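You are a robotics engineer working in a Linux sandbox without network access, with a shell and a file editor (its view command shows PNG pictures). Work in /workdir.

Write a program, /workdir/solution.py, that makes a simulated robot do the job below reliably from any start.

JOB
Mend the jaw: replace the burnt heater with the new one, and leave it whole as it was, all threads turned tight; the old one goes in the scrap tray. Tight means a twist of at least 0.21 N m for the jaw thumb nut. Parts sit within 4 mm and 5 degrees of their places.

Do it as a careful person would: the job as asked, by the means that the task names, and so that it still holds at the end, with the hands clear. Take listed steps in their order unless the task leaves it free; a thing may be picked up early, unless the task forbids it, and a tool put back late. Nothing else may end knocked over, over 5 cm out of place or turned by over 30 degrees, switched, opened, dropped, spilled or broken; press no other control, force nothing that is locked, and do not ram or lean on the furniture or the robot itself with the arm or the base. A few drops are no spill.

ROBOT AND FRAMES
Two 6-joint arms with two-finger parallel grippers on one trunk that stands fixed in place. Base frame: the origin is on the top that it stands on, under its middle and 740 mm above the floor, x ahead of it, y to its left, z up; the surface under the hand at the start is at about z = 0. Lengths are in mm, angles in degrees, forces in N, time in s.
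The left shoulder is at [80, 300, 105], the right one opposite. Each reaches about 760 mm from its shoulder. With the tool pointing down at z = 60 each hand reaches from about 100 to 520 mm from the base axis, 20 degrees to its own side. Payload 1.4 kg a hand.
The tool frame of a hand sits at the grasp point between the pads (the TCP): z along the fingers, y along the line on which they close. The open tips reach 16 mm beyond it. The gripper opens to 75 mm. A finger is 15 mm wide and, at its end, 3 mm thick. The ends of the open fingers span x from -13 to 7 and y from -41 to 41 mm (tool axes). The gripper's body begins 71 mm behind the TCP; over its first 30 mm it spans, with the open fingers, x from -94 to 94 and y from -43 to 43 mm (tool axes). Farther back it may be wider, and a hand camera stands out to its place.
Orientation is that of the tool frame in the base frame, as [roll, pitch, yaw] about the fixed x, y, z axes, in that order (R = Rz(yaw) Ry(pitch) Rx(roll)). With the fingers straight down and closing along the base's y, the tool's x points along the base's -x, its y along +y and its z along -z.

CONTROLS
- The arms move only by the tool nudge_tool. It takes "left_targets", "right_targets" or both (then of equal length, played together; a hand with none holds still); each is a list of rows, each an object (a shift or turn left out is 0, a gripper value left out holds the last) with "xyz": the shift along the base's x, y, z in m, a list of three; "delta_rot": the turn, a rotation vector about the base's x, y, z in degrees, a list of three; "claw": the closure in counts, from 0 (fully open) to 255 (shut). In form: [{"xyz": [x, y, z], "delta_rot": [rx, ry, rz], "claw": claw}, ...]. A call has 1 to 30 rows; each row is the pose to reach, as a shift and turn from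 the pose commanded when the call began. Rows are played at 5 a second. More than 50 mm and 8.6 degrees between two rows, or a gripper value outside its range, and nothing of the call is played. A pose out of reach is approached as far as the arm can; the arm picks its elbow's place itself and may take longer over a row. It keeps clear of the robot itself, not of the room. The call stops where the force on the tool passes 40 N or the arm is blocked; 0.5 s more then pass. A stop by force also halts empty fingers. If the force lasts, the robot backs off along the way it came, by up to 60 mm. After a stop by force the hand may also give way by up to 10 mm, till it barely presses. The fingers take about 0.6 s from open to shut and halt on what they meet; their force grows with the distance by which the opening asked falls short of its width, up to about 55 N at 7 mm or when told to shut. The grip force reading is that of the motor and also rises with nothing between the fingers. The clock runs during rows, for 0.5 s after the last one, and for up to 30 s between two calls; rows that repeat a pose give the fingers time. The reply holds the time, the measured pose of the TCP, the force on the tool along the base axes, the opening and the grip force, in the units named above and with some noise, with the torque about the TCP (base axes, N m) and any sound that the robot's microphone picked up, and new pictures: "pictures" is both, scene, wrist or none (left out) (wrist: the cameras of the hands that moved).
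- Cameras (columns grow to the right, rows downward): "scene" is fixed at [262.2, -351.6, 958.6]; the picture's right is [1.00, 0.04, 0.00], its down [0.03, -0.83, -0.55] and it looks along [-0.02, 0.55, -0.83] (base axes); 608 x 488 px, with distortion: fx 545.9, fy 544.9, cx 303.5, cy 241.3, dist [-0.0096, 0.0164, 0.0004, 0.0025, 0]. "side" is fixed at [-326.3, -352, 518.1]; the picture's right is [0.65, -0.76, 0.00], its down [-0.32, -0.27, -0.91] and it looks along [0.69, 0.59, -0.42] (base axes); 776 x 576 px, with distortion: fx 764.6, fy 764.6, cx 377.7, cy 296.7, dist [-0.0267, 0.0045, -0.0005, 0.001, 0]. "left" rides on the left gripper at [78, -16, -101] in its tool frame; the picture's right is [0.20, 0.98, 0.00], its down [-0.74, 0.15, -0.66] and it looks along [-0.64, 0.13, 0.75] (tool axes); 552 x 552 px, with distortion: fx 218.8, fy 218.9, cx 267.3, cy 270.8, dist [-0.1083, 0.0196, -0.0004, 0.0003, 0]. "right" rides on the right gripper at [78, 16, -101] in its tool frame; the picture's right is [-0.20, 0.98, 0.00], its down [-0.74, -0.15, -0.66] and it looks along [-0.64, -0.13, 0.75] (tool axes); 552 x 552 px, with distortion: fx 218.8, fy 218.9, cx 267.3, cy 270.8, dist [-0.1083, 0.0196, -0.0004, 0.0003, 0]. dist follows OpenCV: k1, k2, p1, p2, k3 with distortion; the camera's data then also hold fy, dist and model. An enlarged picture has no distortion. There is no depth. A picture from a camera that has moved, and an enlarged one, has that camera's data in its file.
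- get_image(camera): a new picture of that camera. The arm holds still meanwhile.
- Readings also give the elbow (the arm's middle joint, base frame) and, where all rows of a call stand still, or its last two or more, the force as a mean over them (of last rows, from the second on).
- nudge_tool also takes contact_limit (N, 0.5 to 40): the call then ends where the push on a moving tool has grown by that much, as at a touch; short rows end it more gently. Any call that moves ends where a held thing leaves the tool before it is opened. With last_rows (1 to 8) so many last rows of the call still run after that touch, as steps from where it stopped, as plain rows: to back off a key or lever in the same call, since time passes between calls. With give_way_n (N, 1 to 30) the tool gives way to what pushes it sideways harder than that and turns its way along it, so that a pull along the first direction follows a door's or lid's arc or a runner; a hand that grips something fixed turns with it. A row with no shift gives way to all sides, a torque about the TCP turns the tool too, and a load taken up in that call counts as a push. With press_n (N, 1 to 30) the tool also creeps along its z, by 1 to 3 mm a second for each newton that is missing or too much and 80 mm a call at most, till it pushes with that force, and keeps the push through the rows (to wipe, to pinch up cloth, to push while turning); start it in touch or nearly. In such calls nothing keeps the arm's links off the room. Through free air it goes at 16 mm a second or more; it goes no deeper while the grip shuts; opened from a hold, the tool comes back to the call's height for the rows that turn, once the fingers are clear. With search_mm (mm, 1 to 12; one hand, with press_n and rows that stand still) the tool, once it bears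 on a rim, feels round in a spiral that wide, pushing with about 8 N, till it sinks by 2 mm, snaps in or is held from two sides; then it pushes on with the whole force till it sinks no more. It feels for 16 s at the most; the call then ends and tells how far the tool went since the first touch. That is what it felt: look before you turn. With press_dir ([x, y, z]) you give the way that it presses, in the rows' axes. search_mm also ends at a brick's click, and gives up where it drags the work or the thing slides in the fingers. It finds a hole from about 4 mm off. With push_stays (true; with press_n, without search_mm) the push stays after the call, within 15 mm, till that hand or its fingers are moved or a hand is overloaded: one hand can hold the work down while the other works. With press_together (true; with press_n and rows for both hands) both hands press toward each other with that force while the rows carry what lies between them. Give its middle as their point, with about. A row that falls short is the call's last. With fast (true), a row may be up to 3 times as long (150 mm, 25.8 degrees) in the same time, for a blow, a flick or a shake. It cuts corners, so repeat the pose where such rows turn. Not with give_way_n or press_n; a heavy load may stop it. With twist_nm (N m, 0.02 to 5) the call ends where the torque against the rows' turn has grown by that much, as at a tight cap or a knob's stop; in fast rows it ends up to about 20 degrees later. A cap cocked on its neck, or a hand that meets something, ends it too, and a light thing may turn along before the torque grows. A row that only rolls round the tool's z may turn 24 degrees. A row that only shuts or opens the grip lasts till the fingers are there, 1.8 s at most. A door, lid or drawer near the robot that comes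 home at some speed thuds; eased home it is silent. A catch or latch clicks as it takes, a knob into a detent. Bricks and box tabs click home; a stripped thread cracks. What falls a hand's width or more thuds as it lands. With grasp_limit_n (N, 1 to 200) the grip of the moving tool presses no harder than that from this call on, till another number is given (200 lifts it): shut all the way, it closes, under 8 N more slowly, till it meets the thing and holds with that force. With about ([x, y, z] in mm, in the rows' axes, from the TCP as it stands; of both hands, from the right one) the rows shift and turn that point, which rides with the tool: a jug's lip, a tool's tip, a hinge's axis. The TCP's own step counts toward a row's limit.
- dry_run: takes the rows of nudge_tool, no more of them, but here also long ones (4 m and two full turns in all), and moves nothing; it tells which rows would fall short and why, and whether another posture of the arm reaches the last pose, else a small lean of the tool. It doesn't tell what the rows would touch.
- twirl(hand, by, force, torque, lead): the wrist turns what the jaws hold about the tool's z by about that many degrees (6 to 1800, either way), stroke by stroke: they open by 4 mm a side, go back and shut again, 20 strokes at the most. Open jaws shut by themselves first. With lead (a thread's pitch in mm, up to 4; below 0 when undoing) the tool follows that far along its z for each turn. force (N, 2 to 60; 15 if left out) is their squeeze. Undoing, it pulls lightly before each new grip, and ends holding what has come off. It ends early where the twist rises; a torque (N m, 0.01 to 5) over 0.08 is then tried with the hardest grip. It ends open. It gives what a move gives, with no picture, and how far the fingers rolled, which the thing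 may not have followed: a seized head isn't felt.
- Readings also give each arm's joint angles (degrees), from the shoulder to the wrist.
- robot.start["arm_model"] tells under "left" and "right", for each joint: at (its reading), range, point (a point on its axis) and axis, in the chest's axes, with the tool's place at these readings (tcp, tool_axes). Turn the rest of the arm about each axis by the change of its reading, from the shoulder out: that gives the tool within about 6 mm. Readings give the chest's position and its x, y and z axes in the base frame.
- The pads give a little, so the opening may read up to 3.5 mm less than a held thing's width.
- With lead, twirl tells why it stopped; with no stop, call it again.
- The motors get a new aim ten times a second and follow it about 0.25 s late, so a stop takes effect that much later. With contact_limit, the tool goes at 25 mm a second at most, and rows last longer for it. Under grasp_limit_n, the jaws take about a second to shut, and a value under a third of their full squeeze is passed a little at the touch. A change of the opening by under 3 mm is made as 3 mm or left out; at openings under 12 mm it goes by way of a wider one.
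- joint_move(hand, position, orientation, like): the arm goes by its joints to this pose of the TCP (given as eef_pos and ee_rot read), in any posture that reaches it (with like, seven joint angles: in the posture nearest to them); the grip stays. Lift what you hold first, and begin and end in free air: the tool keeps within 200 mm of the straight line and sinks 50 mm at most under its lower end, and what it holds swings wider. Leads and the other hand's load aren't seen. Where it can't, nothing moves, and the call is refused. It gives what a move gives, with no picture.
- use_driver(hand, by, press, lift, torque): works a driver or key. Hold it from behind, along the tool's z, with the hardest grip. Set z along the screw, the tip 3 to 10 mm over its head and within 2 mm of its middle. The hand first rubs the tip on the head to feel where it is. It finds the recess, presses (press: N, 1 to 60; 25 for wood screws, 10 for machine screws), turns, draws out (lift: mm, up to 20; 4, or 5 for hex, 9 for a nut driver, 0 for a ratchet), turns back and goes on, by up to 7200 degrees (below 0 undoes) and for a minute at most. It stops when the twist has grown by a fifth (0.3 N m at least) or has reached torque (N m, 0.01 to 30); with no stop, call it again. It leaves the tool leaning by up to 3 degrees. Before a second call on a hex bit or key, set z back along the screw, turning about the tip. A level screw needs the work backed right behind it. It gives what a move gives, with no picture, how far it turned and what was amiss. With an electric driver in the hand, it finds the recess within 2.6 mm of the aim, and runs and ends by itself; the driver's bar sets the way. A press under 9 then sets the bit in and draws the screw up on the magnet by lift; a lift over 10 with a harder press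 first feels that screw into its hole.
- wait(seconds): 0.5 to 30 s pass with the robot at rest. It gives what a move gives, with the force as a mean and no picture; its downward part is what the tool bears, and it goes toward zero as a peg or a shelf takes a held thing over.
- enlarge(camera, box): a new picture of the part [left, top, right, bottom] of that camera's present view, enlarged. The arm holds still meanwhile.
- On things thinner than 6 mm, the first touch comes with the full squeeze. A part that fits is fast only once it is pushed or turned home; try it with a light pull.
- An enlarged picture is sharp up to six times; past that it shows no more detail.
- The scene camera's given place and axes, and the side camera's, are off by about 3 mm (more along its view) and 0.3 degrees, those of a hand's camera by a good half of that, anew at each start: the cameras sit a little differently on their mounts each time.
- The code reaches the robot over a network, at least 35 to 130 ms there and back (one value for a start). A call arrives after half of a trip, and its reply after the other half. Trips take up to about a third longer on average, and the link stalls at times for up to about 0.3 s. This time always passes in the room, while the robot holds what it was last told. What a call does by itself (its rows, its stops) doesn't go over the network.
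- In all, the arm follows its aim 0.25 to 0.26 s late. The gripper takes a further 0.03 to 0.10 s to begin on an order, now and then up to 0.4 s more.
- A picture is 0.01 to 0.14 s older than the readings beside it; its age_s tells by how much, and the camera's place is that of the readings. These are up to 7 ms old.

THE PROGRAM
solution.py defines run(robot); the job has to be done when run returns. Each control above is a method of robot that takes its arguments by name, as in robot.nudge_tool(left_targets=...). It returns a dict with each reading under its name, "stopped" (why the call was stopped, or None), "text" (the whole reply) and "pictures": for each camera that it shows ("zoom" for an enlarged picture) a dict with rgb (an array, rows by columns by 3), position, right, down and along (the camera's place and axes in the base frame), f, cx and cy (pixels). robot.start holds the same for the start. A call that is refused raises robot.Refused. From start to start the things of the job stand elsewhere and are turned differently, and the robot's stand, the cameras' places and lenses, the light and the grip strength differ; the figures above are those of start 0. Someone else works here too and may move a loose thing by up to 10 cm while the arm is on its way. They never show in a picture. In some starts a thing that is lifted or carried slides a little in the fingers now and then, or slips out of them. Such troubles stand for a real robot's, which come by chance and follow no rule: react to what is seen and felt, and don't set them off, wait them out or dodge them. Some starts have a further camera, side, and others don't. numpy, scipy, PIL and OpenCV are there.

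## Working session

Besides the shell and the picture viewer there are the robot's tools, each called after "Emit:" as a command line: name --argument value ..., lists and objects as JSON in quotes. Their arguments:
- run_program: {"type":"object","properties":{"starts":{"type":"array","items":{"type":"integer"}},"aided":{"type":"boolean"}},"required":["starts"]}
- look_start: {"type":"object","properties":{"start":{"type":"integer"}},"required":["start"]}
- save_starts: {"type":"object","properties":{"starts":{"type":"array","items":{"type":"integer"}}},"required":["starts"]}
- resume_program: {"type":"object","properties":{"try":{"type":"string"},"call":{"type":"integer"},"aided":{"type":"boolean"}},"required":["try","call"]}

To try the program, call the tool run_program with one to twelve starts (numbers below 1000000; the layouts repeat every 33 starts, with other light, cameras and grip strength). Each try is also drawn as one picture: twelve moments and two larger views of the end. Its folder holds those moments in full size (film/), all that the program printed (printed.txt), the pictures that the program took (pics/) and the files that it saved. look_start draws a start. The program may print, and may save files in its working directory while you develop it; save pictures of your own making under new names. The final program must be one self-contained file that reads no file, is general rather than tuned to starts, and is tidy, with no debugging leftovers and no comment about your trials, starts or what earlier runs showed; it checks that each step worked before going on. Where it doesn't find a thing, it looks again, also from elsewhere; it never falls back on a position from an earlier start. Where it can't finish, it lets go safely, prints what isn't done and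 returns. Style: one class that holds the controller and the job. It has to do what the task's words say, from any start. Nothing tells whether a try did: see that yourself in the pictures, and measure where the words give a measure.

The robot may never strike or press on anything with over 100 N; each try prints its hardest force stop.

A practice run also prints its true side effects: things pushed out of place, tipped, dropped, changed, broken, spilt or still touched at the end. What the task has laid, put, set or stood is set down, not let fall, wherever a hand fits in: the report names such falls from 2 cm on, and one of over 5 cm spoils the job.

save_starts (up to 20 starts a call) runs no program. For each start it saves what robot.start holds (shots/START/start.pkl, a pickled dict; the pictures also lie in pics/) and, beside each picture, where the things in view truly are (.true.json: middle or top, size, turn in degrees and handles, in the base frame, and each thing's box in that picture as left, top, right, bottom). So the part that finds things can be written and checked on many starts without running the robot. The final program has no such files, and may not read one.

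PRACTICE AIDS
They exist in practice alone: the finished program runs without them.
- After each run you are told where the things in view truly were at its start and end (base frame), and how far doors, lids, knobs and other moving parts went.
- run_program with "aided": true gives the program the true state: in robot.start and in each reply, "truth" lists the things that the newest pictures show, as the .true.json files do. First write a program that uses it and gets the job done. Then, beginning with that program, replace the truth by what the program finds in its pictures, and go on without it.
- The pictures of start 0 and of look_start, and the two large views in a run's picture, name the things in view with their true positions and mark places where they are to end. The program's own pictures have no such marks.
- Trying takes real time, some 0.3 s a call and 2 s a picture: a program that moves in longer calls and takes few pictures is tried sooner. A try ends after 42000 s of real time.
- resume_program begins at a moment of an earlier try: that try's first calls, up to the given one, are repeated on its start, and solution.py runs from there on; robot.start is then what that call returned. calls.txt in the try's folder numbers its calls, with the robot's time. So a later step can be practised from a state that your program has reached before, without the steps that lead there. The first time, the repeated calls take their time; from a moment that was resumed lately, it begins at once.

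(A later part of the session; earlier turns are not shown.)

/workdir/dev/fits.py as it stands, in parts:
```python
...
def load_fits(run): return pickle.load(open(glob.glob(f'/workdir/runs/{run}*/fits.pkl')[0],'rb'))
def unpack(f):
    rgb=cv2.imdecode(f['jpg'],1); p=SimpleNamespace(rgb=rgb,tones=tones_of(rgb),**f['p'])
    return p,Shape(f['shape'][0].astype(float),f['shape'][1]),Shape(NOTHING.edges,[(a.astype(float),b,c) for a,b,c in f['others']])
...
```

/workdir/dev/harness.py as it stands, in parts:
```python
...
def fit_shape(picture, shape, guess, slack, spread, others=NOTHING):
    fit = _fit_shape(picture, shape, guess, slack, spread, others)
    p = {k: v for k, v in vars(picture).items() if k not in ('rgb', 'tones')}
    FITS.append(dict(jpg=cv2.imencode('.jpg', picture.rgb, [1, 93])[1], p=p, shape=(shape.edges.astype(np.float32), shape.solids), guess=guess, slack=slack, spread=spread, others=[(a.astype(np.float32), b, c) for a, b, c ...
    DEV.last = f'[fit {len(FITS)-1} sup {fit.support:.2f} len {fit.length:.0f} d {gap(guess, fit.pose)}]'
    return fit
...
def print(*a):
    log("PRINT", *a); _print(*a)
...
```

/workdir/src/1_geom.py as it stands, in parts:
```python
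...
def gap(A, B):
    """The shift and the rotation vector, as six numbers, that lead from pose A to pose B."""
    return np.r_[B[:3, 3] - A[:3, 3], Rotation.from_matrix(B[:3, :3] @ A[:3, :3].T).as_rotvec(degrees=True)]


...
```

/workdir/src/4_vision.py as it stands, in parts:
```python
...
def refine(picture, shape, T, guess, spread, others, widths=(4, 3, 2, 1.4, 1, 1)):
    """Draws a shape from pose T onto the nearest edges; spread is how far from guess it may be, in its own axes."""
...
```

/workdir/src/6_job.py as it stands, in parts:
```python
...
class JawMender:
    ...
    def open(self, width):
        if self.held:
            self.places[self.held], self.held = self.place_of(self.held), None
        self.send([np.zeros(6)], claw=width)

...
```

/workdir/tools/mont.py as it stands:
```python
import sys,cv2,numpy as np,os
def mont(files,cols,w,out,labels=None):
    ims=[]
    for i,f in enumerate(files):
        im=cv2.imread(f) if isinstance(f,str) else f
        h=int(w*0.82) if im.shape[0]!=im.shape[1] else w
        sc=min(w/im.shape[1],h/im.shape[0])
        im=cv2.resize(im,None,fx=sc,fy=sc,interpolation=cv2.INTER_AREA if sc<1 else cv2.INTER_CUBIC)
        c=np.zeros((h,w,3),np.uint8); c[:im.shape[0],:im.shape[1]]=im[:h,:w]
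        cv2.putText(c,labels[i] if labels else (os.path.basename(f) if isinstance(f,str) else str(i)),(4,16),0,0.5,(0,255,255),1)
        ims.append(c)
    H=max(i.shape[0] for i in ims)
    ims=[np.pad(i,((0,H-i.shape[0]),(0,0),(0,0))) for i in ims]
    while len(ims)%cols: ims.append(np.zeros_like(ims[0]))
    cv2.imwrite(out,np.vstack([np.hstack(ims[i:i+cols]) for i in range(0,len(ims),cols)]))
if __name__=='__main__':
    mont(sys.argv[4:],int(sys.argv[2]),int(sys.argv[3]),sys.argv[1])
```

```bash
cd /workdir && grep -n -A12 "== 9" runs/022_start6*/trace.txt | cut -c1-260; sed -n 24,112p runs/022_start4*/trace.txt | cut -c1-250; cat dev/fits.py dev/lib.py dev/ed.py
```

```text
685:== 9 withdraw
686-    1 rows [0. 0. 0. 0. 0. 0.] claw 42  -> #632 t768.5 J[-44.83 -19.13  91.15] z[0.26 0.46] yaw -269.2 F[0.2, 0.0, -0.5] Tz 0.06 w41.7 g0.1
687-    8 rows [-0.19  0.07 45.   -0.    0.    0.  ]   -> #633 t770.7 J[-45.43 -19.31 135.61] z[0.32 0.34] yaw -269.5 F[-0.4, 0.6, -0.2] Tz 0.02 w41.7 g0.1
688- > travel
689-    5 rows [-60.06  -1.71  21.     0.12  -2.8   11.39]   -> #634 t772.4 J[  0.98 -60.49 158.78] z[-0.16  3.47] yaw -258.9 F[0.6, -0.6, 0.4] Tz 0.02 w41.7 g0.0
690-  fix True [fit 144 sup 0.78 len 624 d [ 0.31  0.78  0.15  0.29 -0.14  0.05]] change [-0.12 -0.21 -0.35 -0.15  0.14 -0.01]
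691-  measure bar True [fit 145 sup 0.85 len 394 d [-0.41  0.43 -0.04 -0.05 -0.01 -0.11]] like 1.00 J [ 0.3  -0.17 49.98  0.03  0.01 -0.17] 
692-  measure first nut True [fit 146 sup 0.67 len 193 d [-0.28  0.26  1.22 -3.55  0.1  -0.02]] like 1.00 J [44.81 19.46 64.52  0.44 -0.18 40.08] 
693-  measure second nut True [fit 147 sup 0.57 len 146 d [-0.53  1.    1.78 -0.7   0.97  0.07]] like 1.00 J [-43.95 -22.28  64.98  -4.15   1.58  93.86] 
694-Traceback (most recent call last):
695-  File "solution.py", line 1272, in run
696-    script(job, checkpoint)
697-    ~~~~~~^^^^^^^^^^^^^^^^^
== 1 persist take_off first nut
 > unscrew first nut
 > straddle first nut -105.0
    1 rows [0. 0. 0. 0. 0. 0.] claw 42  -> #28 t19.1 J[ -0.14 -90.18 158.49] z[-0.22 -0.04] yaw 79.1 F[1.5, 0.5, -0.2] Tz -0.06 w42.1 g0.0
 > travel
    20 rows [ 104.03   48.23  -39.53   -0.43   -7.07 -108.36]   -> #29 t23.7 J[ 45.29  20.04 125.4 ] z[-0.49 -0.13] yaw -29.4 F[-0.7, 0.1, -0.1] Tz 0.0 w42.1 g0.0
  fix True [fit 20 sup 0.65 len 926 d [-0.44  0.41 -1.98 -0.29  0.63 -0.12]] change [-0.89 -1.08  2.13  0.28 -0.6   0.09]
    2 rows [  0.75   1.27 -15.43  -0.54   0.12  -0.12]   -> #32 t26.2 J[ 44.64  19.27 112.38] z[0.08 0.3 ] yaw -29.1 F[-0.5, -0.9, 1.3] Tz 0.03 w42.1 g0.2
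    2 rows [  0.83   0.31 -20.34  -0.17   0.25  -0.32]   -> #33 t27.2 J[44.75 19.91 91.59] z[ 0.13 -0.21] yaw -29.6 F[0.0, 0.2, 0.9] Tz -0.03 w42.1 g0.1
  fix True [fit 21 sup 0.63 len 898 d [-1.14  1.   -0.4  -0.25  0.14  0.17]] change [ 0.73 -1.58  0.24  0.19 -0.02 -0.17]
  measure first nut True [fit 22 sup 0.61 len 163 d [-0.32 -0.01 -0.58  0.21  0.62 -0.  ]] like 0.90 J [44.78 19.76 63.42 -0.29  0.59 -0.  ] 
    1 rows [0. 0. 0. 0. 0. 0.] claw 0 {'grasp_limit_n': 200} -> #38 t30.7 J[46.38 19.04 91.7 ] z[-0.12 -0.1 ] yaw -29.9 F[-2.0, -1.7, -0.1] Tz 0.0 w27.0 g50.0
    10 rows [  6.23   1.02   5.49   4.94  16.33 209.31]   -> #39 t33.3 J[46.14 19.93 94.65] z[-0.75 -0.96] yaw -180.7 F[0.7, 2.6, 8.7] Tz -0.02 w27.0 g50.2
 > straddle first nut -105.0
    1 rows [0. 0. 0. 0. 0. 0.] claw 42  -> #40 t34.2 J[46.94 19.57 92.66] z[-0.8  -1.04] yaw -180.2 F[-1.3, -0.6, 0.5] Tz 0.01 w42.1 g0.1
  fix True [fit 23 sup 0.72 len 651 d [ 2.4  -1.55  2.13  0.01 -0.48 -0.17]] change [-1.57  1.67 -2.5   0.02  0.46  0.17]
    10 rows [  -6.58   -0.31   -5.26   -5.36  -15.29 -208.81]   -> #43 t38.2 J[44.61 19.97 88.44] z[-0.78 -0.39] yaw -28.9 F[2.0, 1.3, -0.3] Tz 0.04 w42.1 g0.0
    1 rows [ 0.35 -0.26  5.87 -0.28 -0.88 -0.57]   -> #44 t38.9 J[45.01 20.2  93.65] z[-0.11  0.34] yaw -29.6 F[0.4, 0.2, 0.6] Tz 0.03 w42.1 g0.2
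  fix True [fit 24 sup 0.62 len 895 d [-1.34  0.08 -1.51 -0.1   0.16  0.11]] change [ 0.91 -0.33  1.54  0.09 -0.15 -0.11]
  measure first nut True [fit 25 sup 0.64 len 180 d [-1.43  1.81 -2.39  0.07 -1.02  0.  ]] like 0.90 J [ 45.19  19.71  63.96  -0.36   0.3  179.27] 
    1 rows [0. 0. 0. 0. 0. 0.] claw 0 {'grasp_limit_n': 200} -> #49 t43.0 J[45.59 19.91 95.22] z[-0.12  0.19] yaw -29.9 F[-0.9, 0.4, 0.5] Tz 0.02 w26.7 g49.9
    10 rows [  7.18   0.26   5.89   3.7   15.52 209.39]   -> #50 t45.5 J[45.75 20.67 97.88] z[-1.35 -1.63] yaw -181.3 F[-1.5, 0.8, 2.9] Tz -0.05 w27.0 g50.1
 > straddle first nut -105.0
    1 rows [0. 0. 0. 0. 0. 0.] claw 42  -> #51 t46.5 J[46.35 20.21 96.98] z[-0.98 -1.6 ] yaw -180.4 F[-0.1, -0.8, 0.3] Tz 0.03 w42.1 g0.0
  fix True [fit 26 sup 0.71 len 692 d [ 1.16 -0.51  1.92  0.08 -0.18 -0.06]] change [-0.73  0.74 -1.92 -0.06  0.17  0.05]
    10 rows [  -7.      0.01   -5.67   -6.11  -16.58 -208.41]   -> #54 t50.4 J[45.04 20.28 93.88] z[-0.68 -0.84] yaw -28.9 F[1.7, 1.0, 0.2] Tz 0.03 w42.1 g0.1
  measure first nut True [fit 27 sup 0.60 len 162 d [-1.1   0.22 -3.83 -0.2  -0.89  0.01]] like 1.00 J [44.21 19.16 62.81 -1.15  1.05 -1.28] 
    1 rows [0. 0. 0. 0. 0. 0.] claw 0 {'grasp_limit_n': 200} -> #57 t53.0 J[45.19 19.44 94.14] z[-0.77 -1.02] yaw -29.0 F[1.0, 0.0, 0.7] Tz -0.03 w26.7 g50.1
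    10 rows [  7.26  -0.09   5.22   8.07  16.79 209.17]   -> #58 t55.6 J[44.8  20.53 96.22] z[-1.5  -2.68] yaw -180.2 F[-0.5, 0.5, 5.8] Tz -0.04 w27.0 g49.8
 > straddle first nut -105.0
    1 rows [0. 0. 0. 0. 0. 0.] claw 42  -> #59 t56.5 J[45.14 20.4  95.76] z[-1.53 -2.75] yaw -179.6 F[-0.5, 0.2, 1.4] Tz -0.03 w41.9 g0.0
  fix True [fit 28 sup 0.72 len 612 d [ 0.17  0.15 -0.01  0.   -0.03  0.05]] change [-0.1  -0.2   0.08  0.    0.03 -0.05]
    10 rows [  -7.07   -0.03   -6.1    -9.99  -17.99 -208.8 ]   -> #62 t60.4 J[46.14 20.92 92.93] z[-1.25 -2.01] yaw -28.8 F[3.0, 0.2, 0.6] Tz 0.02 w41.9 g0.0
    1 rows [-1.38  0.11 -0.73  0.53 -2.35 -0.66]   -> #63 t61.2 J[44.54 19.82 92.92] z[-0.05 -0.11] yaw -29.7 F[2.0, 2.0, 0.3] Tz 0.01 w41.9 g0.0
  measure first nut True [fit 29 sup 0.60 len 173 d [-0.31  0.64 -1.26  0.4  -1.99  0.  ]] like 1.00 J [ 43.93  19.3   63.65   0.26   1.56 179.74] 
    1 rows [0. 0. 0. 0. 0. 0.] claw 0 {'grasp_limit_n': 200} -> #66 t63.3 J[45.   19.26 93.22] z[-0.12 -0.06] yaw -29.7 F[-1.8, -1.0, -0.1] Tz -0.01 w27.0 g49.9
    10 rows [  7.38  -0.18   5.79   3.87  15.99 209.35]   -> #67 t65.9 J[44.64 20.3  95.8 ] z[-1.01 -1.48] yaw -180.6 F[-1.8, 0.3, 4.6] Tz -0.02 w27.0 g50.1
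 > straddle first nut -105.0
    1 rows [0. 0. 0. 0. 0. 0.] claw 42  -> #68 t66.8 J[45.14 18.95 94.2 ] z[-1.   -1.57] yaw -180.6 F[-0.2, 0.3, -0.9] Tz -0.02 w41.9 g0.1
    10 rows [  -7.15    0.1    -5.73   -5.4   -16.24 -208.2 ]   -> #69 t69.4 J[45.32 20.29 92.89] z[-0.73 -0.55] yaw -28.2 F[-0.1, -0.3, 0.1] Tz 0.05 w41.9 g0.0
    1 rows [-0.37  0.01  1.11 -0.15 -1.01 -1.26]   -> #70 t70.1 J[44.51 19.47 94.2 ] z[-0.18  0.08] yaw -29.8 F[1.1, 0.2, -0.4] Tz -0.01 w41.9 g0.0
  measure first nut True [fit 30 sup 0.62 len 180 d [-0.64  0.93 -1.48 -0.27 -1.75  0.01]] like 0.90 J [43.91 19.74 64.75 -0.43 -0.   -0.57] 
    1 rows [0. 0. 0. 0. 0. 0.] claw 0 {'grasp_limit_n': 200} -> #73 t72.2 J[44.93 19.47 94.54] z[-0.   -0.02] yaw -29.9 F[-2.0, -1.6, 0.3] Tz -0.04 w26.7 g49.7
    10 rows [  7.38  -0.18   5.83   3.46  16.21 209.34]   -> #74 t74.9 J[44.49 20.02 96.53] z[-0.53 -1.26] yaw -180.5 F[-0.8, -0.4, 2.7] Tz -0.04 w27.0 g50.2
 > straddle first nut -105.0
    1 rows [0. 0. 0. 0. 0. 0.] claw 42  -> #75 t75.9 J[45.22 19.43 95.38] z[-0.59 -1.55] yaw -180.3 F[-0.6, 0.5, 1.1] Tz -0.03 w41.9 g0.0
    10 rows [  -7.23    0.11   -5.84   -4.24  -17.26 -208.43]   -> #76 t78.4 J[45.1  20.13 94.17] z[-0.09 -0.71] yaw -29.0 F[1.5, 0.7, -0.4] Tz -0.02 w41.9 g0.1
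  measure first nut True [fit 31 sup 0.62 len 183 d [-0.17  0.24 -1.43  0.18 -1.13  0.  ]] like 1.00 J [ 44.95  19.41  65.31   0.08   0.51 179.52] 
    1 rows [0. 0. 0. 0. 0. 0.] claw 0 {'grasp_limit_n': 55} -> #79 t80.5 J[45.31 19.35 94.37] z[-0.1  -0.72] yaw -29.2 F[2.0, 1.5, -0.7] Tz 0.01 w27.0 g49.6
    10 rows [  7.25  -0.17   5.31   5.45  17.77 209.18]   -> #80 t83.1 J[45.23 20.12 96.44] z[-0.74 -1.85] yaw -179.9 F[1.1, 2.2, 6.9] Tz -0.02 w27.0 g49.5
 > straddle first nut -105.0
    1 rows [0. 0. 0. 0. 0. 0.] claw 42  -> #81 t84.1 J[45.09 19.8  95.48] z[-0.8  -2.24] yaw -179.6 F[-1.3, -0.1, -0.6] Tz -0.02 w42.1 g0.2
    10 rows [  -7.21    0.03   -6.08   -6.56  -18.57 -208.95]   -> #82 t86.6 J[44.88 19.77 92.75] z[-0.39 -1.34] yaw -29.0 F[2.0, 1.3, 0.2] Tz 0.01 w42.1 g0.0
    1 rows [ 0.22  0.11  2.17  0.67 -1.24 -0.52]   -> #83 t87.4 J[44.96 19.14 95.53] z[-0.01 -0.31] yaw -29.2 F[1.6, 1.1, 0.4] Tz 0.04 w42.1 g0.1
  measure first nut True [fit 32 sup 0.62 len 183 d [ 0.19  0.11 -1.22  0.97 -1.54 -0.01]] like 1.00 J [45.38 19.4  66.17 -0.08  0.19  0.1 ] 
    1 rows [0. 0. 0. 0. 0. 0.] claw 0 {'grasp_limit_n': 55} -> #86 t89.5 J[45.18 19.48 95.47] z[ 0.06 -0.15] yaw -29.5 F[-2.4, -0.7, 0.5] Tz 0.0 w27.0 g50.1
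    10 rows [  7.34  -0.16   5.7    3.58  16.7  209.3 ]   -> #87 t92.2 J[45.22 20.29 97.95] z[-0.52 -1.36] yaw -180.6 F[-1.3, 1.1, 4.3] Tz -0.06 w27.0 g50.2
 > straddle first nut -105.0
    1 rows [0. 0. 0. 0. 0. 0.] claw 42  -> #88 t93.1 J[45.72 18.95 96.79] z[-0.6  -1.55] yaw -180.5 F[-0.2, 0.5, 1.0] Tz 0.01 w42.1 g0.1
    10 rows [  -7.24    0.12   -5.84   -4.3   -17.23 -208.23]   -> #89 t95.7 J[44.73 19.79 95.45] z[-0.13 -0.42] yaw -28.3 F[1.1, 1.3, 0.6] Tz 0.01 w42.1 g0.0
  measure first nut True [fit 33 sup 0.61 len 183 d [-0.08 -0.64 -1.97  0.66 -1.06  0.  ]] like 0.90 J [ 45.2   19.09  66.69  -0.03   0.23 179.41] 
    1 rows [0. 0. 0. 0. 0. 0.] claw 0 {'grasp_limit_n': 55} -> #92 t97.8 J[44.97 19.3  95.6 ] z[-0.31 -0.55] yaw -28.5 F[0.0, 0.3, 0.3] Tz 0.02 w27.0 g49.8
    10 rows [  7.31  -0.14   5.35   5.6   16.81 209.25]   -> #93 t100.3 J[45.14 20.3  98.14] z[-0.99 -1.72] yaw -179.3 F[1.1, 1.8, 7.3] Tz -0.02 w27.0 g49.9
 > straddle first nut -105.0
    1 rows [0. 0. 0. 0. 0. 0.] claw 42  -> #94 t101.3 J[45.   19.98 96.76] z[-1.04 -2.12] yaw -179.0 F[-0.3, -0.4, -0.3] Tz 0.01 w42.1 g0.0
    10 rows [  -7.13    0.01   -5.89   -6.98  -17.7  -209.63]   -> #95 t103.8 J[46.01 20.14 94.46] z[-0.56 -1.02] yaw -28.9 F[1.2, 0.9, 0.5] Tz 0.05 w42.1 g0.0
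    1 rows [-0.78  0.61  2.44  0.32 -1.16 -0.53]   -> #96 t104.7 J[44.31 19.9  97.17] z[-0.01 -0.47] yaw -29.7 F[1.8, 1.3, 0.1] Tz -0.01 w42.1 g0.1
  measure first nut True [fit 34 sup 0.63 len 182 d [-0.18  0.49 -1.7   0.4  -1.62 -0.  ]] like 1.00 J [43.87 19.65 67.56 -0.3   0.22  0.72] 
    1 rows [0. 0. 0. 0. 0. 0.] claw 0 {'grasp_limit_n': 55} -> #99 t106.8 J[44.31 19.62 97.61] z[ 0.04 -0.38] yaw -29.7 F[-3.2, -0.3, 0.6] Tz -0.02 w26.7 g49.9
    10 rows [  7.31  -0.17   5.59   4.21  17.26 209.25]   -> #100 t109.4 J[44.7  20.22 99.86] z[-0.61 -1.47] yaw -180.5 F[0.9, 1.4, 5.8] Tz -0.04 w26.7 g49.6
 > straddle first nut -105.0
    1 rows [0. 0. 0. 0. 0. 0.] claw 42  -> #101 t110.3 J[44.63 19.83 98.49] z[-0.7  -1.77] yaw -180.5 F[0.4, -0.2, 0.3] Tz -0.02 w41.9 g0.1
    10 rows [  -7.22    0.09   -5.95   -5.06  -17.53 -208.18]   -> #102 t112.9 J[44.83 19.31 96.31] z[-0.36 -0.64] yaw -28.4 F[1.8, 1.1, -0.8] Tz 0.03 w41.9 g0.1
    1 rows [ 0.62  0.41  1.3   0.19 -0.78 -1.06]   -> #103 t113.7 J[45.14 20.12 97.87] z[-0.11 -0.05] yaw -29.5 F[1.2, -0.3, -0.1] Tz 0.03 w41.9 g0.1
  measure first nut True [fit 35 sup 0.63 len 182 d [ 0.17 -0.22 -1.48  0.89 -0.96 -0.01]] like 1.00 J [ 45.17  19.41  68.34   0.47   0.26 179.51] 
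    1 rows [0. 0. 0. 0. 0. 0.] claw 0 {'grasp_limit_n': 55} -> #106 t115.8 J[44.76 19.77 98.16] z[-0.17 -0.15] yaw -29.6 F[-3.6, -1.4, -0.4] Tz 0.01 w27.0 g49.4
    10 rows [  7.38  -0.18   5.73   4.19  16.11 209.34]   -> #107 t118.3 J[ 45.44  20.22 100.52] z[-0.8  -1.67] yaw -180.6 F[1.0, 1.3, 5.9] Tz -0.05 w27.0 g50.2
 > straddle first nut -105.0
    1 rows [0. 0. 0. 0. 0. 0.] claw 42  -> #108 t119.3 J[45.21 19.57 99.92] z[-0.79 -1.87] yaw -180.5 F[0.6, 0.6, -0.3] Tz 0.03 w42.1 g0.1
    10 rows [  -7.21    0.09   -5.95   -5.57  -17.55 -208.17]   -> #109 t121.8 J[45.14 20.78 97.73] z[-0.1  -1.02] yaw -28.5 F[1.0, 0.3, 0.5] Tz -0.02 w42.1 g0.0
    1 rows [-0.68 -0.39  0.6   0.63 -0.83 -0.94]   -> #110 t122.6 J[44.73 19.2  98.59] z[ 0.08 -0.51] yaw -29.6 F[1.3, 0.3, 1.3] Tz -0.01 w42.1 g0.0
  measure first nut True [fit 36 sup 0.61 len 183 d [ 0.23 -0.4  -1.37  0.61 -1.16 -0.  ]] like 1.00 J [44.9  19.24 69.36 -0.42  0.3  -0.6 ] 
    1 rows [0. 0. 0. 0. 0. 0.] claw 0 {'grasp_limit_n': 55} -> #113 t124.7 J[44.69 19.41 98.4 ] z[-0.1 -0.2] yaw -29.8 F[1.9, 1.0, -0.4] Tz -0.02 w27.0 g49.5
    10 rows [  7.37  -0.18   5.72   4.13  16.45 209.31]   -> #114 t127.3 J[ 45.38  21.   100.24] z[-0.79 -1.56] yaw -180.4 F[-0.6, 0.2, 3.2] Tz -0.01 w27.0 g50.1
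 > straddle first nut -105.0
    1 rows [0. 0. 0. 0. 0. 0.] claw 42  -> #115 t128.2 J[45.59 19.53 99.11] z[-0.87 -1.65] yaw -180.2 F[0.4, 1.5, 0.2] Tz -0.02 w42.1 g0.1
    10 rows [  -7.17    0.09   -5.79   -5.27  -16.82 -208.56]   -> #116 t130.8 J[44.88 19.58 97.68] z[-0.66 -0.75] yaw -29.1 F[1.1, 0.5, 0.9] Tz 0.0 w42.1 g0.1
    1 rows [ 0.42  0.2   1.28  0.06 -1.03 -0.35]   -> #117 t131.5 J[ 44.26  19.56 100.13] z[0.07 0.31] yaw -29.3 F[1.2, 0.3, 0.6] Tz 0.0 w42.1 g0.0
  measure first nut True [fit 37 sup 0.63 len 180 d [-0.86  0.28 -1.75  0.37 -1.18  0.  ]] like 0.90 J [ 43.93  19.8   69.46   0.23   0.73 179.61] 
"""fits.py RUN idx,idx,... [cols w]: overlays of logged fits"""
from lib import *
def load_fits(run): return pickle.load(open(glob.glob(f'/workdir/runs/{run}*/fits.pkl')[0],'rb'))
def unpack(f):
    rgb=cv2.imdecode(f['jpg'],1); p=SimpleNamespace(rgb=rgb,tones=tones_of(rgb),**f['p'])
    return p,Shape(f['shape'][0].astype(float),f['shape'][1]),Shape(NOTHING.edges,[(a.astype(float),b,c) for a,b,c in f['others']])
if __name__=='__main__':
    F=load_fits(sys.argv[1]); ims=[];labs=[]
    for i in map(int,sys.argv[2].split(',')):
        f=F[i]; p,s,o=unpack(f); im=overlay(p,s,f['fit'][0],o,sc=2); px=outline(p,s,f['fit'][0],o)[1]; lo,hi=(np.maximum(px.min(0)-60,0).astype(int)*2,(px.max(0)+60).astype(int)*2) if len(px) else ((0,0),(9999,9999)); im=im[lo[1]:hi[1],lo[0]:hi[0]]; ims.append(im); labs.append(f"{i} {f['tag']} {f['fit'][1]:.2f}")
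    mont(ims,int(sys.argv[3]) if len(sys.argv)>3 else 3,int(sys.argv[4]) if len(sys.argv)>4 else 450,'/workdir/view/m1.png',labs)
import sys,pickle,json,glob,os,time
sys.path.insert(0,'/workdir/tools')
from mont import mont
for f in sorted(glob.glob('/workdir/src/[1-9]_*.py')): exec(compile(open(f).read(),f,'exec'))
np.set_printoptions(precision=2,suppress=True,linewidth=200)
def load_pic(png):
    d=json.load(open(png[:-4]+'.json')); d['rgb']=cv2.imread(png)[:,:,::-1].copy(); return picture_of(d,camera_of(d))
def overlay(p,shape,T,others=NOTHING,sc=1,im=None,col=(255,0,255)):
    if im is None: im=cv2.resize(p.rgb[:,:,::-1],None,fx=sc,fy=sc,interpolation=cv2.INTER_CUBIC)
    for u in outline(p,shape,T,others)[1]: cv2.circle(im,tuple(((u+0.5)*sc-0.5).round().astype(int)),2 if sc==2 else 1 if sc>2 else 0,col,-1)
    return im
def truth(s):
    T={}
    for f in glob.glob(f'/workdir/shots/{s}/pics/*.true.json'):
        for t in json.load(open(f))['things']:
            if 'centre' in t: T[t['name']]=pose((*t['centre'][:2],0),(0,0,t['yaw']))
    return T
STARTS=[s for s in sorted(map(int,os.listdir('/workdir/shots'))) if os.path.exists(f'/workdir/shots/{s}/start.pkl')]
def start_of(s): return pickle.load(open(f'/workdir/shots/{s}/start.pkl','rb'))
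def sub(path, old, new, count=1):
    p='/workdir/src/'+path; s=open(p).read()
    assert s.count(old)>=1, ('missing', old[:70])
    assert count!=1 or s.count(old)==1, ('ambiguous', old[:70])
    open(p,'w').write(s.replace(old,new))
def cut(path, start, end, new):
    p='/workdir/src/'+path; s=open(p).read(); a=s.index(start); b=s.index(end,a+1) if end else len(s)
    open(p,'w').write(s[:a]+new+s[b:])
```

```bash
cd /workdir && python3 dev/fits.py 022_start3 81,82,83,85 2 600
```

```text
(no output)
```

View /workdir/view/m1.png

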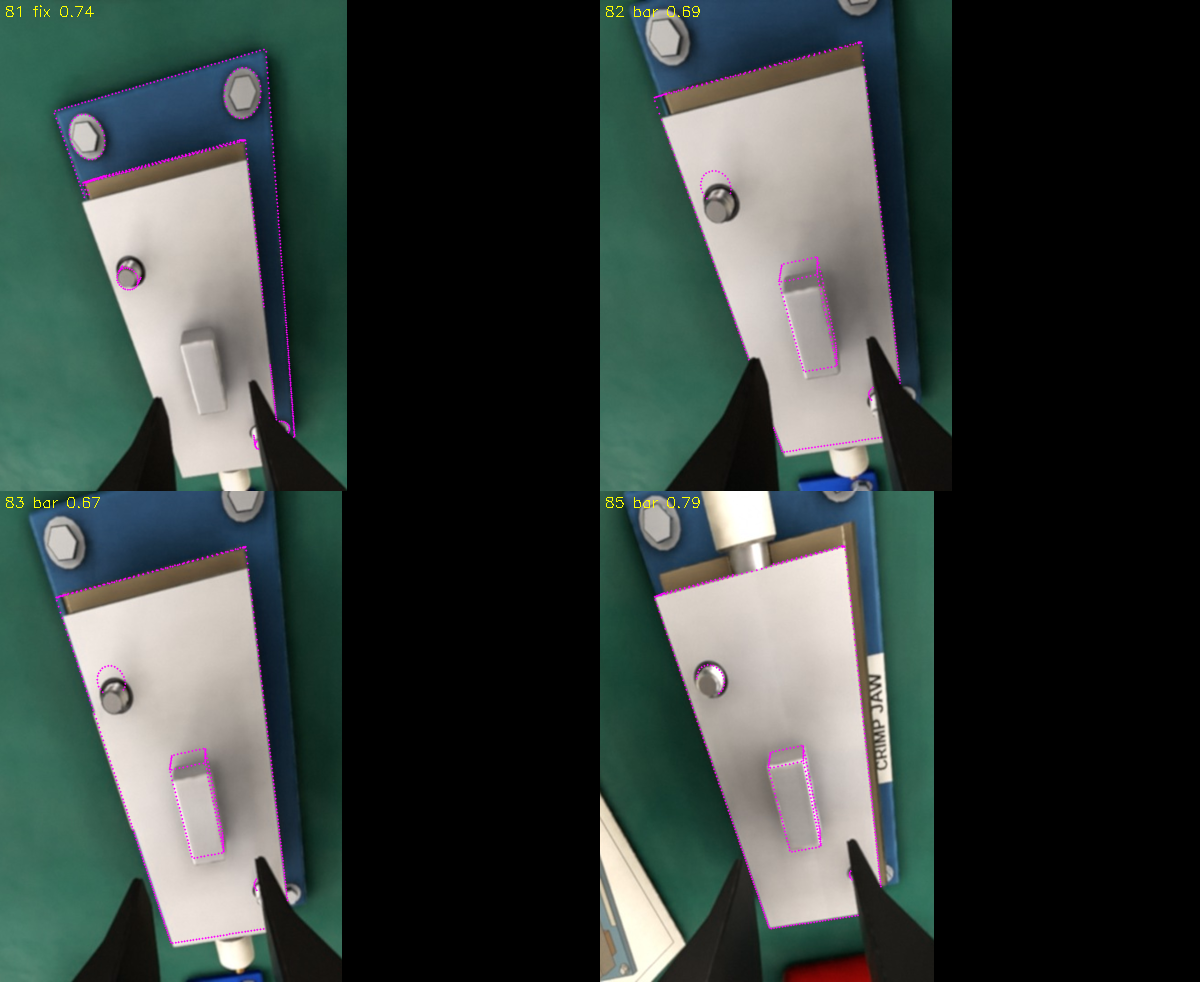

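```bash
cd /workdir && ls runs/022_start12*/ ; cat runs/022_start12*/printed.txt | head; grep -n -B14 -A22 "slipped" runs/022_start12*/trace.txt | cut -c1-270 | head -70; for f in runs/022_start12*/*.txt; do echo $f; wc $f; done
```

```text
calls.txt
ckpt_1.pkl
ckpt_2.pkl
ckpt_3.pkl
ckpt_4.pkl
ckpt_5.pkl
ckpt_6.pkl
film
film.png
fits.pkl
pics
printed.txt
solution.py
trace.txt
the fingers met something above the new heater
the bar slipped from the fingers
the bar is not where it was
the bar is not where it was
the bar is not where it was
the bar is not where it was
d
    out = getattr(JawMender, name)(s, *a, **k)
  File "solution.py", line 926, in pick
    grasp = self.choose_grasp(name, goals)
375-    8 rows [ -90.64 -108.09  -24.73   12.79   16.24    0.8 ]   -> #343 t429.9 J[  -1.2  -130.48   74.64] z[-0.15  0.14] yaw -0.5 F[-0.1, -0.8, 0.5] Tz 0.0 w34.3 g0.1
376-    1 rows [ 0.28 -1.07 -1.97 -0.2   0.07  0.34]   -> #344 t430.7 J[  -0.25 -130.91   71.64] z[-0.25 -0.02] yaw -0.1 F[0.5, 0.7, 0.3] Tz -0.02 w34.3 g0.0
377-  measure bar True [fit 82 sup 0.74 len 356 d [ 0.76 -0.02  0.31  0.08  0.09 -0.17]] like 1.00 J [   0.2  -130.51    1.49   -0.01    0.2    -0.34] 
378-    2 rows [  1.14  -0.3  -20.63  -0.09  -0.11  -0.1 ]   -> #347 t433.1 J[   0.63 -130.17   51.5 ] z[-0.15  0.1 ] yaw -0.1 F[0.9, -0.2, 1.1] Tz -0.02 w34.3 g0.1
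379-  measure bar True [fit 83 sup 0.75 len 373 d [-0.32  0.24 -0.39  0.02  0.03  0.03]] like 1.00 J [  -0.19 -130.56    1.1    -0.02    0.23   -0.31] 
380-    1 rows [-0.51  0.14 -6.98 -0.   -0.01 -0.17]   -> #350 t435.2 J[   0.61 -130.38   44.38] z[-0.25 -0.01] yaw -0.0 F[-0.1, -0.1, 0.9] Tz -0.03 w34.3 g0.0
381- > lower 0
382-    6 rows [ -0.53   0.32 -11.86   0.     0.    -0.27]  {'contact_limit': 6} -> #351 t437.1 J[  -0.59 -130.85   32.57] z[-0.24 -0.  ] yaw -0.0 F[-0.6, 0.3, 0.6] Tz 0.01 w34.3 g0.1
383- < short -0.03
384-    1 rows [0. 0. 0. 0. 0. 0.] claw 0 {'grasp_limit_n': 50} -> #352 t438.1 J[  -1.23 -130.94   31.39] z[-0.23  0.08] yaw -0.2 F[-2.2, 0.3, -0.2] Tz 0.02 w13.8 g53.4
385-    6 rows [-0.24  0.04 32.22 -0.01 -0.02 -0.  ]   -> #353 t439.9 J[   0.62 -129.93   61.71] z[0.03 0.28] yaw -0.3 F[0.4, 0.3, -3.7] Tz -0.03 w13.8 g52.8
386- > set_down 27 1.2 4
387- > travel
388-    9 rows [ 91.55 101.52  58.56   1.82  -0.12   0.41]   -> #354 t441.3 J[ -0.95 -91.43 120.6 ] z[0.4  0.31] yaw 0.1 F[-1.6, 0.1, -0.9] Tz 0.04 w0.0 g36.9 stopped in row 4 (right hand): the held thing left the tool; the commanded pose is now the measured one
389:PRINT the bar slipped from the fingers
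390-    1 rows [0. 0. 0. 0. 0. 0.] claw 34  -> #355 t442.3 J[ -0.81 -91.29 120.7 ] z[0.4  0.41] yaw 0.1 F[-0.2, 0.1, 0.1] Tz 0.0 w34.0 g0.1
391-    5 rows [-0.31 -0.   24.98 -0.01  0.   -0.  ]   -> #356 t443.9 J[ -1.09 -91.43 144.92] z[0.41 0.42] yaw 0.0 F[-0.7, 0.3, -0.9] Tz -0.01 w34.0 g0.1
392- > seek bar
393-  measure bar True [fit 84 sup 0.33 len 343 d [-9.41 -5.97  0.79 -0.03 -0.02  0.82]] like 0.07 J [  -2.08 -102.13   91.12    0.31   -0.44    0.96] 
394- > pick bar
395- > choose_grasp bar
396- < grasp [ -0.    0.   31.5   0.  180.    0. ] lean 0.0
397-    1 rows [0. 0. 0. 0. 0. 0.] claw 34  -> #359 t446.1 J[ -0.95 -91.29 145.02] z[0.41 0.42] yaw 0.0 F[-1.4, 0.2, -0.8] Tz 0.02 w34.0 g0.0
398- > travel
399-    3 rows [-9.09 -7.43 17.44 -0.35  0.12  0.9 ]   -> #360 t447.3 J[  -2.19 -100.08  161.32] z[0.33 0.1 ] yaw 0.8 F[0.4, -0.5, 0.6] Tz -0.01 w34.0 g0.2
400-    1 rows [-1.7  -1.65  1.34  0.02 -0.21  0.15]   -> #361 t448.2 J[  -3.02 -104.    162.79] z[0.58 0.39] yaw 1.0 F[1.2, 0.3, 0.3] Tz -0.02 w34.0 g0.0
401-  measure bar True [fit 85 sup 0.34 len 332 d [-5.37 -6.06 -1.08  0.   -0.   -0.24]] like 0.10 J [  -1.63 -110.21   90.03    0.31   -0.44    0.72] 
402-    2 rows [ -3.79  -5.15 -23.25  -0.06   0.18  -0.12]   -> #364 t450.5 J[  -2.4  -111.11  140.22] z[0.44 0.29] yaw 0.8 F[0.6, 0.5, 1.5] Tz -0.03 w34.0 g0.0
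403-  measure bar False [fit 86 sup 0.33 len 375 d [ 0.05  1.2   2.22 -0.   -0.    0.05]] J [  -1.63 -110.21   90.03    0.31   -0.44    0.72] 
404-PRINT the bar is not where it was
405-    1 rows [0. 0. 0. 0. 0. 0.] claw 34  -> #367 t452.7 J[  -2.55 -111.25  140.12] z[0.34 0.29] yaw 0.8 F[0.9, 0.3, 0.1] Tz -0.04 w34.0 g0.0
406-    5 rows [-0.32  0.03 24.93 -0.01  0.01 -0.  ]   -> #368 t454.3 J[  -1.47 -110.47  165.87] z[0.72 0.52] yaw 0.7 F[-0.2, 0.6, -0.2] Tz -0.01 w34.0 g0.0
407- > seek bar
408-  measure bar True [fit 87 sup 0.34 len 359 d [-1.79 -1.65 -0.51 -0.01 -0.01  0.06]] like 0.10 J [  -1.74 -112.64   89.52    0.31   -0.45    0.78] 
409- > pick bar
410- > choose_grasp bar
411- < grasp [ -0.    0.   31.5   0.  180.    0. ] lean 0.0
runs/022_start12/calls.txt
 407 1628 8333 runs/022_start12/calls.txt
runs/022_start12/printed.txt
 17 105 632 runs/022_start12/printed.txt
runs/022_start12/trace.txt
  494  9556 53035 runs/022_start12/trace.txt
```

```bash
cd /workdir && cat > dev/t1.py <<'E'
from fits import *
F=load_fits('022_start3')
for i in (82,83):
    f=F[i]; p,s,o=unpack(f)
    for sl in (8,3,1.5):
        fit=fit_shape(p,s,f['guess'],sl,(sl,sl,2,.1,.2,5),o); print(i,sl,fit.support,fit.length,gap(f['guess'],fit.pose))
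    fit=refine(p,s,f['guess'],f['guess'],f['spread'],o); print(fit.support,fit.length,gap(f['guess'],fit.pose))
E
cd dev && python3 t1.py; cd ..; python3 dev/fits.py 022_start4 24,25,26,27,38,45 3 500
```

```text
82 8 0.6816195105677094 370.9731712747846 [-3.6   3.41  0.46 -0.15 -0.16  0.04]
82 3 0.7098200031469805 359.6504264853483 [-0.31  0.1  -0.02  0.16  0.16  0.03]
82 1.5 0.7095905331236747 359.65095819368105 [-0.31  0.1  -0.02  0.16  0.17  0.03]
0.7097154310094287 359.62734921971173 [-0.31  0.1  -0.02  0.16  0.16  0.03]
83 8 0.6674351701220381 371.68277432596074 [ 0.01  0.87  0.98 -0.07 -0.08  0.13]
83 3 0.6674706898624999 371.6809177897599 [ 0.01  0.87  0.98 -0.07 -0.08  0.13]
83 1.5 0.6674598934840228 371.6715281831947 [ 0.01  0.87  0.98 -0.07 -0.07  0.13]
0.6673181362359735 371.6585459436186 [ 0.01  0.87  0.98 -0.07 -0.08  0.13]
```

View /workdir/view/m1.png

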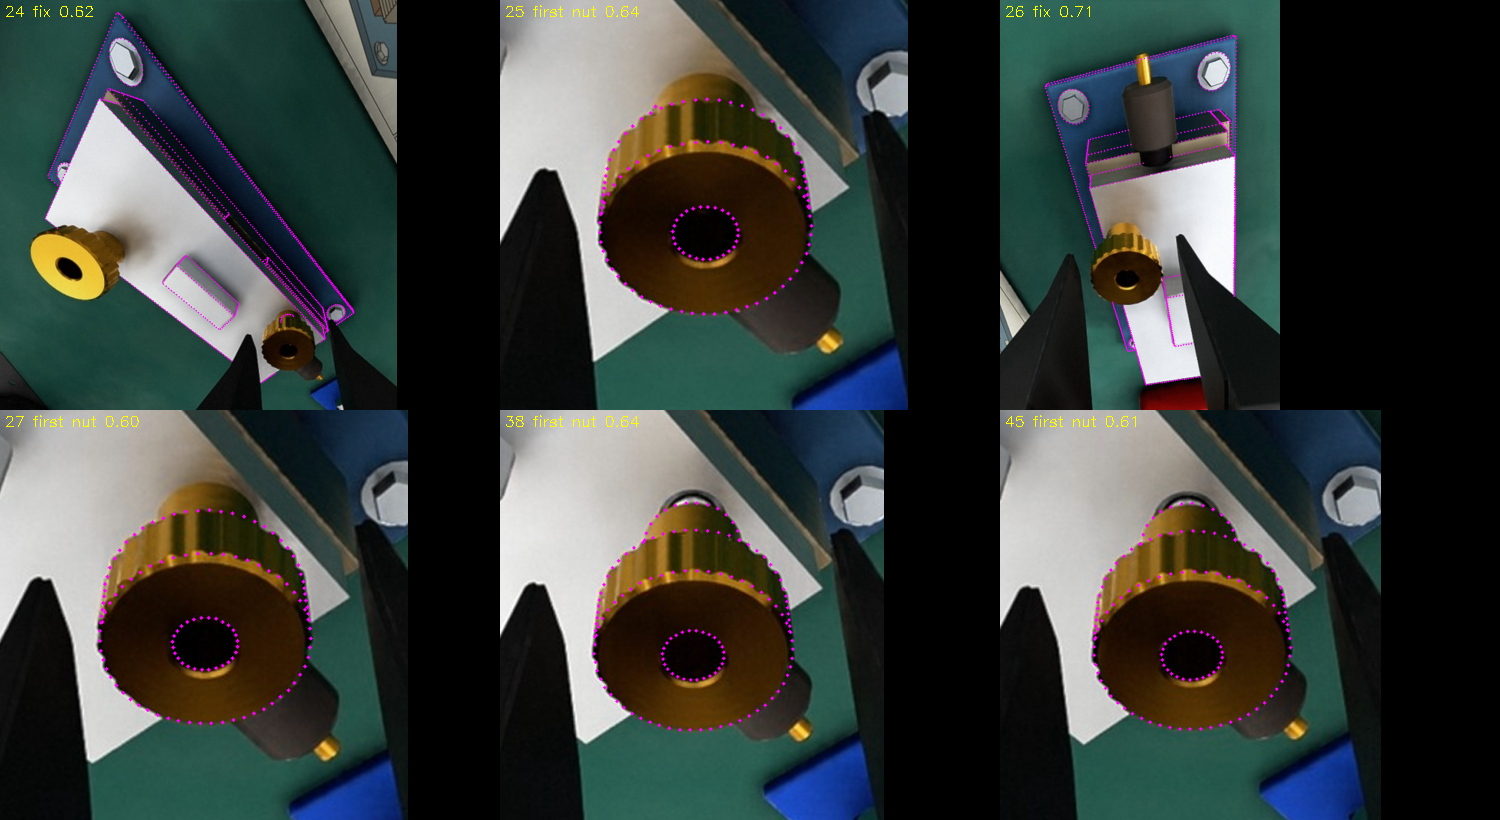

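```bash
cd /workdir && cat > dev/stats.py <<'E'
import re,glob,sys,collections,numpy as np
D=collections.defaultdict(list)
for pat in sys.argv[1:]:
  for f in glob.glob(f'/workdir/runs/{pat}*/trace.txt'):
    for l in open(f):
        m=re.match(r'\s+measure (.*?) (True|False) \[fit (\d+) sup (\S+) len (\d+) .*?\]\]( like (\S+))?',l)
        if m: D[(m[1].replace('first ','').replace('second ',''),'held' if 'in hand' in l else '')].append((float(m[4]),float(m[7] or -9),int(m[5]),m[2],f.split('/')[3],m[3]))
        m=re.match(r'\s+fix (True|False) \[fit (\d+) sup (\S+) len (\d+)',l)
        if m: D[('fix','')].append((float(m[3]),1,int(m[4]),m[1],f.split('/')[3],m[2]))
for k,v in sorted(D.items()):
    print(k,len(v),'sup',np.percentile([x[0] for x in v],[0,2,10,50,100]).round(2),'like',np.percentile([x[1] for x in v],[0,2,10,50]).round(2),'len',np.percentile([x[2] for x in v],[0,10,50]))
    print('    low sup',[(x[0],x[1],x[4][:3]+'_'+x[4][9:],x[5]) for x in sorted(v)[:4]]); print('    low like',[(x[0],x[1],x[4][:3]+'_'+x[4][9:],x[5]) for x in sorted(v,key=lambda x:x[1])[:4]])
E
python3 dev/stats.py 020 021 022
```

```text
('bar', '') 91 sup [0.31 0.32 0.34 0.76 0.88] like [-9.   -9.    0.19  1.  ] len [332. 352. 367.]
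    low sup [(0.31, -9.0, '022_12', '92'), (0.32, -9.0, '022_12', '95'), (0.32, -9.0, '022_12', '89'), (0.33, -9.0, '022_12', '94')]
    low like [(0.33, -9.0, '022_12', '86'), (0.32, -9.0, '022_12', '89'), (0.31, -9.0, '022_12', '92'), (0.33, -9.0, '022_12', '94')]
('bar', 'held') 34 sup [0.7  0.72 0.74 0.78 0.82] like [0.75 0.75 0.75 0.88] len [343.  346.3 351. ]
    low sup [(0.7, 0.88, '022_3', '89'), (0.73, 0.88, '022_5', '78'), (0.74, 0.88, '022_3', '56'), (0.74, 0.88, '022_3', '78')]
    low like [(0.81, 0.75, '020_0', '77'), (0.82, 0.75, '020_0', '79'), (0.76, 0.75, '022_6', '93'), (0.81, 0.75, '022_6', '95')]
('burnt heater', '') 37 sup [0.26 0.38 0.45 0.57 0.7 ] like [-9.   -1.89  1.    1.  ] len [246.  248.6 276. ]
    low sup [(0.26, -9.0, '020_0', '62'), (0.42, 1.0, '022_8', '58'), (0.43, 1.0, '022_13', '57'), (0.44, 1.0, '022_13', '55')]
    low like [(0.26, -9.0, '020_0', '62'), (0.47, 0.88, '022_13', '63'), (0.62, 1.0, '020_2', '62'), (0.62, 1.0, '020_2', '64')]
('burnt heater', 'held') 14 sup [0.32 0.32 0.33 0.66 0.73] like [-9.   -9.   -6.07  1.  ] len [186.  191.1 254.5]
    low sup [(0.32, -9.0, '022_13', '59'), (0.33, -9.0, '022_13', '61'), (0.34, 0.77, '022_13', '60'), (0.34, 0.88, '022_13', '62')]
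    low like [(0.32, -9.0, '022_13', '59'), (0.33, -9.0, '022_13', '61'), (0.34, 0.77, '022_13', '60'), (0.34, 0.88, '022_13', '62')]
('fix', '') 331 sup [0.44 0.59 0.63 0.72 0.9 ] like [1. 1. 1. 1.] len [368. 473. 718.]
    low sup [(0.44, 1, '020_6', '3'), (0.55, 1, '022_8', '84'), (0.55, 1, '022_8', '86'), (0.55, 1, '022_8', '82')]
    low like [(0.76, 1, '020_2', '3'), (0.68, 1, '020_2', '8'), (0.66, 1, '020_2', '9'), (0.73, 1, '020_2', '11')]
('new heater', '') 36 sup [0.56 0.56 0.58 0.64 0.71] like [0.86 0.86 0.86 1.  ] len [206. 252. 263.]
    low sup [(0.56, 1.0, '022_5', '74'), (0.56, 1.0, '022_12', '73'), (0.57, 1.0, '022_12', '71'), (0.57, 1.0, '022_5', '68')]
    low like [(0.63, 0.86, '020_2', '71'), (0.66, 0.86, '020_2', '77'), (0.67, 0.86, '020_0', '67'), (0.66, 0.86, '022_8', '65')]
('new heater', 'held') 24 sup [0.38 0.38 0.4  0.52 0.65] like [0.57 0.58 0.61 0.81] len [191.  194.3 204. ]
    low sup [(0.38, 1.0, '022_10', '74'), (0.39, 0.57, '022_11', '71'), (0.39, 0.75, '022_3', '72'), (0.42, 0.79, '022_11', '69')]
    low like [(0.39, 0.57, '022_11', '71'), (0.65, 0.59, '020_0', '69'), (0.59, 0.59, '020_0', '71'), (0.52, 0.67, '022_6', '85')]
('nut', '') 644 sup [0.48 0.55 0.59 0.63 0.7 ] like [0.  0.2 0.6 1. ] len [106.  172.3 183. ]
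    low sup [(0.48, 0.3, '022_13', '19'), (0.48, 1.0, '022_11', '118'), (0.49, 0.5, '022_7', '111'), (0.51, 0.0, '020_2', '98')]
    low like [(0.62, 0.0, '020_2', '95'), (0.62, 0.0, '020_2', '97'), (0.51, 0.0, '020_2', '98'), (0.6, 0.0, '020_2', '99')]
('nut', 'held') 107 sup [0.53 0.54 0.55 0.59 0.65] like [0.   0.   0.26 0.8 ] len [159. 164. 167.]
    low sup [(0.53, 1.0, '022_5', '49'), (0.54, 0.2, '020_2', '52'), (0.54, 0.7, '020_0', '45'), (0.54, 1.0, '022_3', '99')]
    low like [(0.59, 0.0, '020_2', '25'), (0.57, 0.0, '020_2', '89'), (0.57, 0.0, '020_2', '91'), (0.59, 0.0, '022_11', '26')]
('rest', '') 24 sup [0.64 0.64 0.65 0.68 0.73] like [0.64 0.7  0.78 0.92] len [371.  390.9 418.5]
    low sup [(0.64, 0.88, '022_3', '67'), (0.64, 0.88, '022_12', '72'), (0.64, 0.93, '022_5', '67'), (0.66, 0.88, '020_2', '70')]
    low like [(0.7, 0.64, '022_6', '82'), (0.68, 0.77, '022_7', '65'), (0.68, 0.77, '022_10', '65'), (0.67, 0.79, '022_10', '67')]
('tray', '') 11 sup [0.78 0.79 0.81 0.86 0.94] like [0.92 0.92 0.93 0.97] len [159. 183. 248.]
    low sup [(0.78, 1.0, '022_13', '58'), (0.81, 1.0, '022_7', '62'), (0.82, 1.0, '022_3', '62'), (0.85, 0.96, '022_10', '62')]
    low like [(0.87, 0.92, '020_2', '65'), (0.94, 0.93, '020_0', '60'), (0.86, 0.96, '022_12', '62'), (0.85, 0.96, '022_10', '62')]
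```

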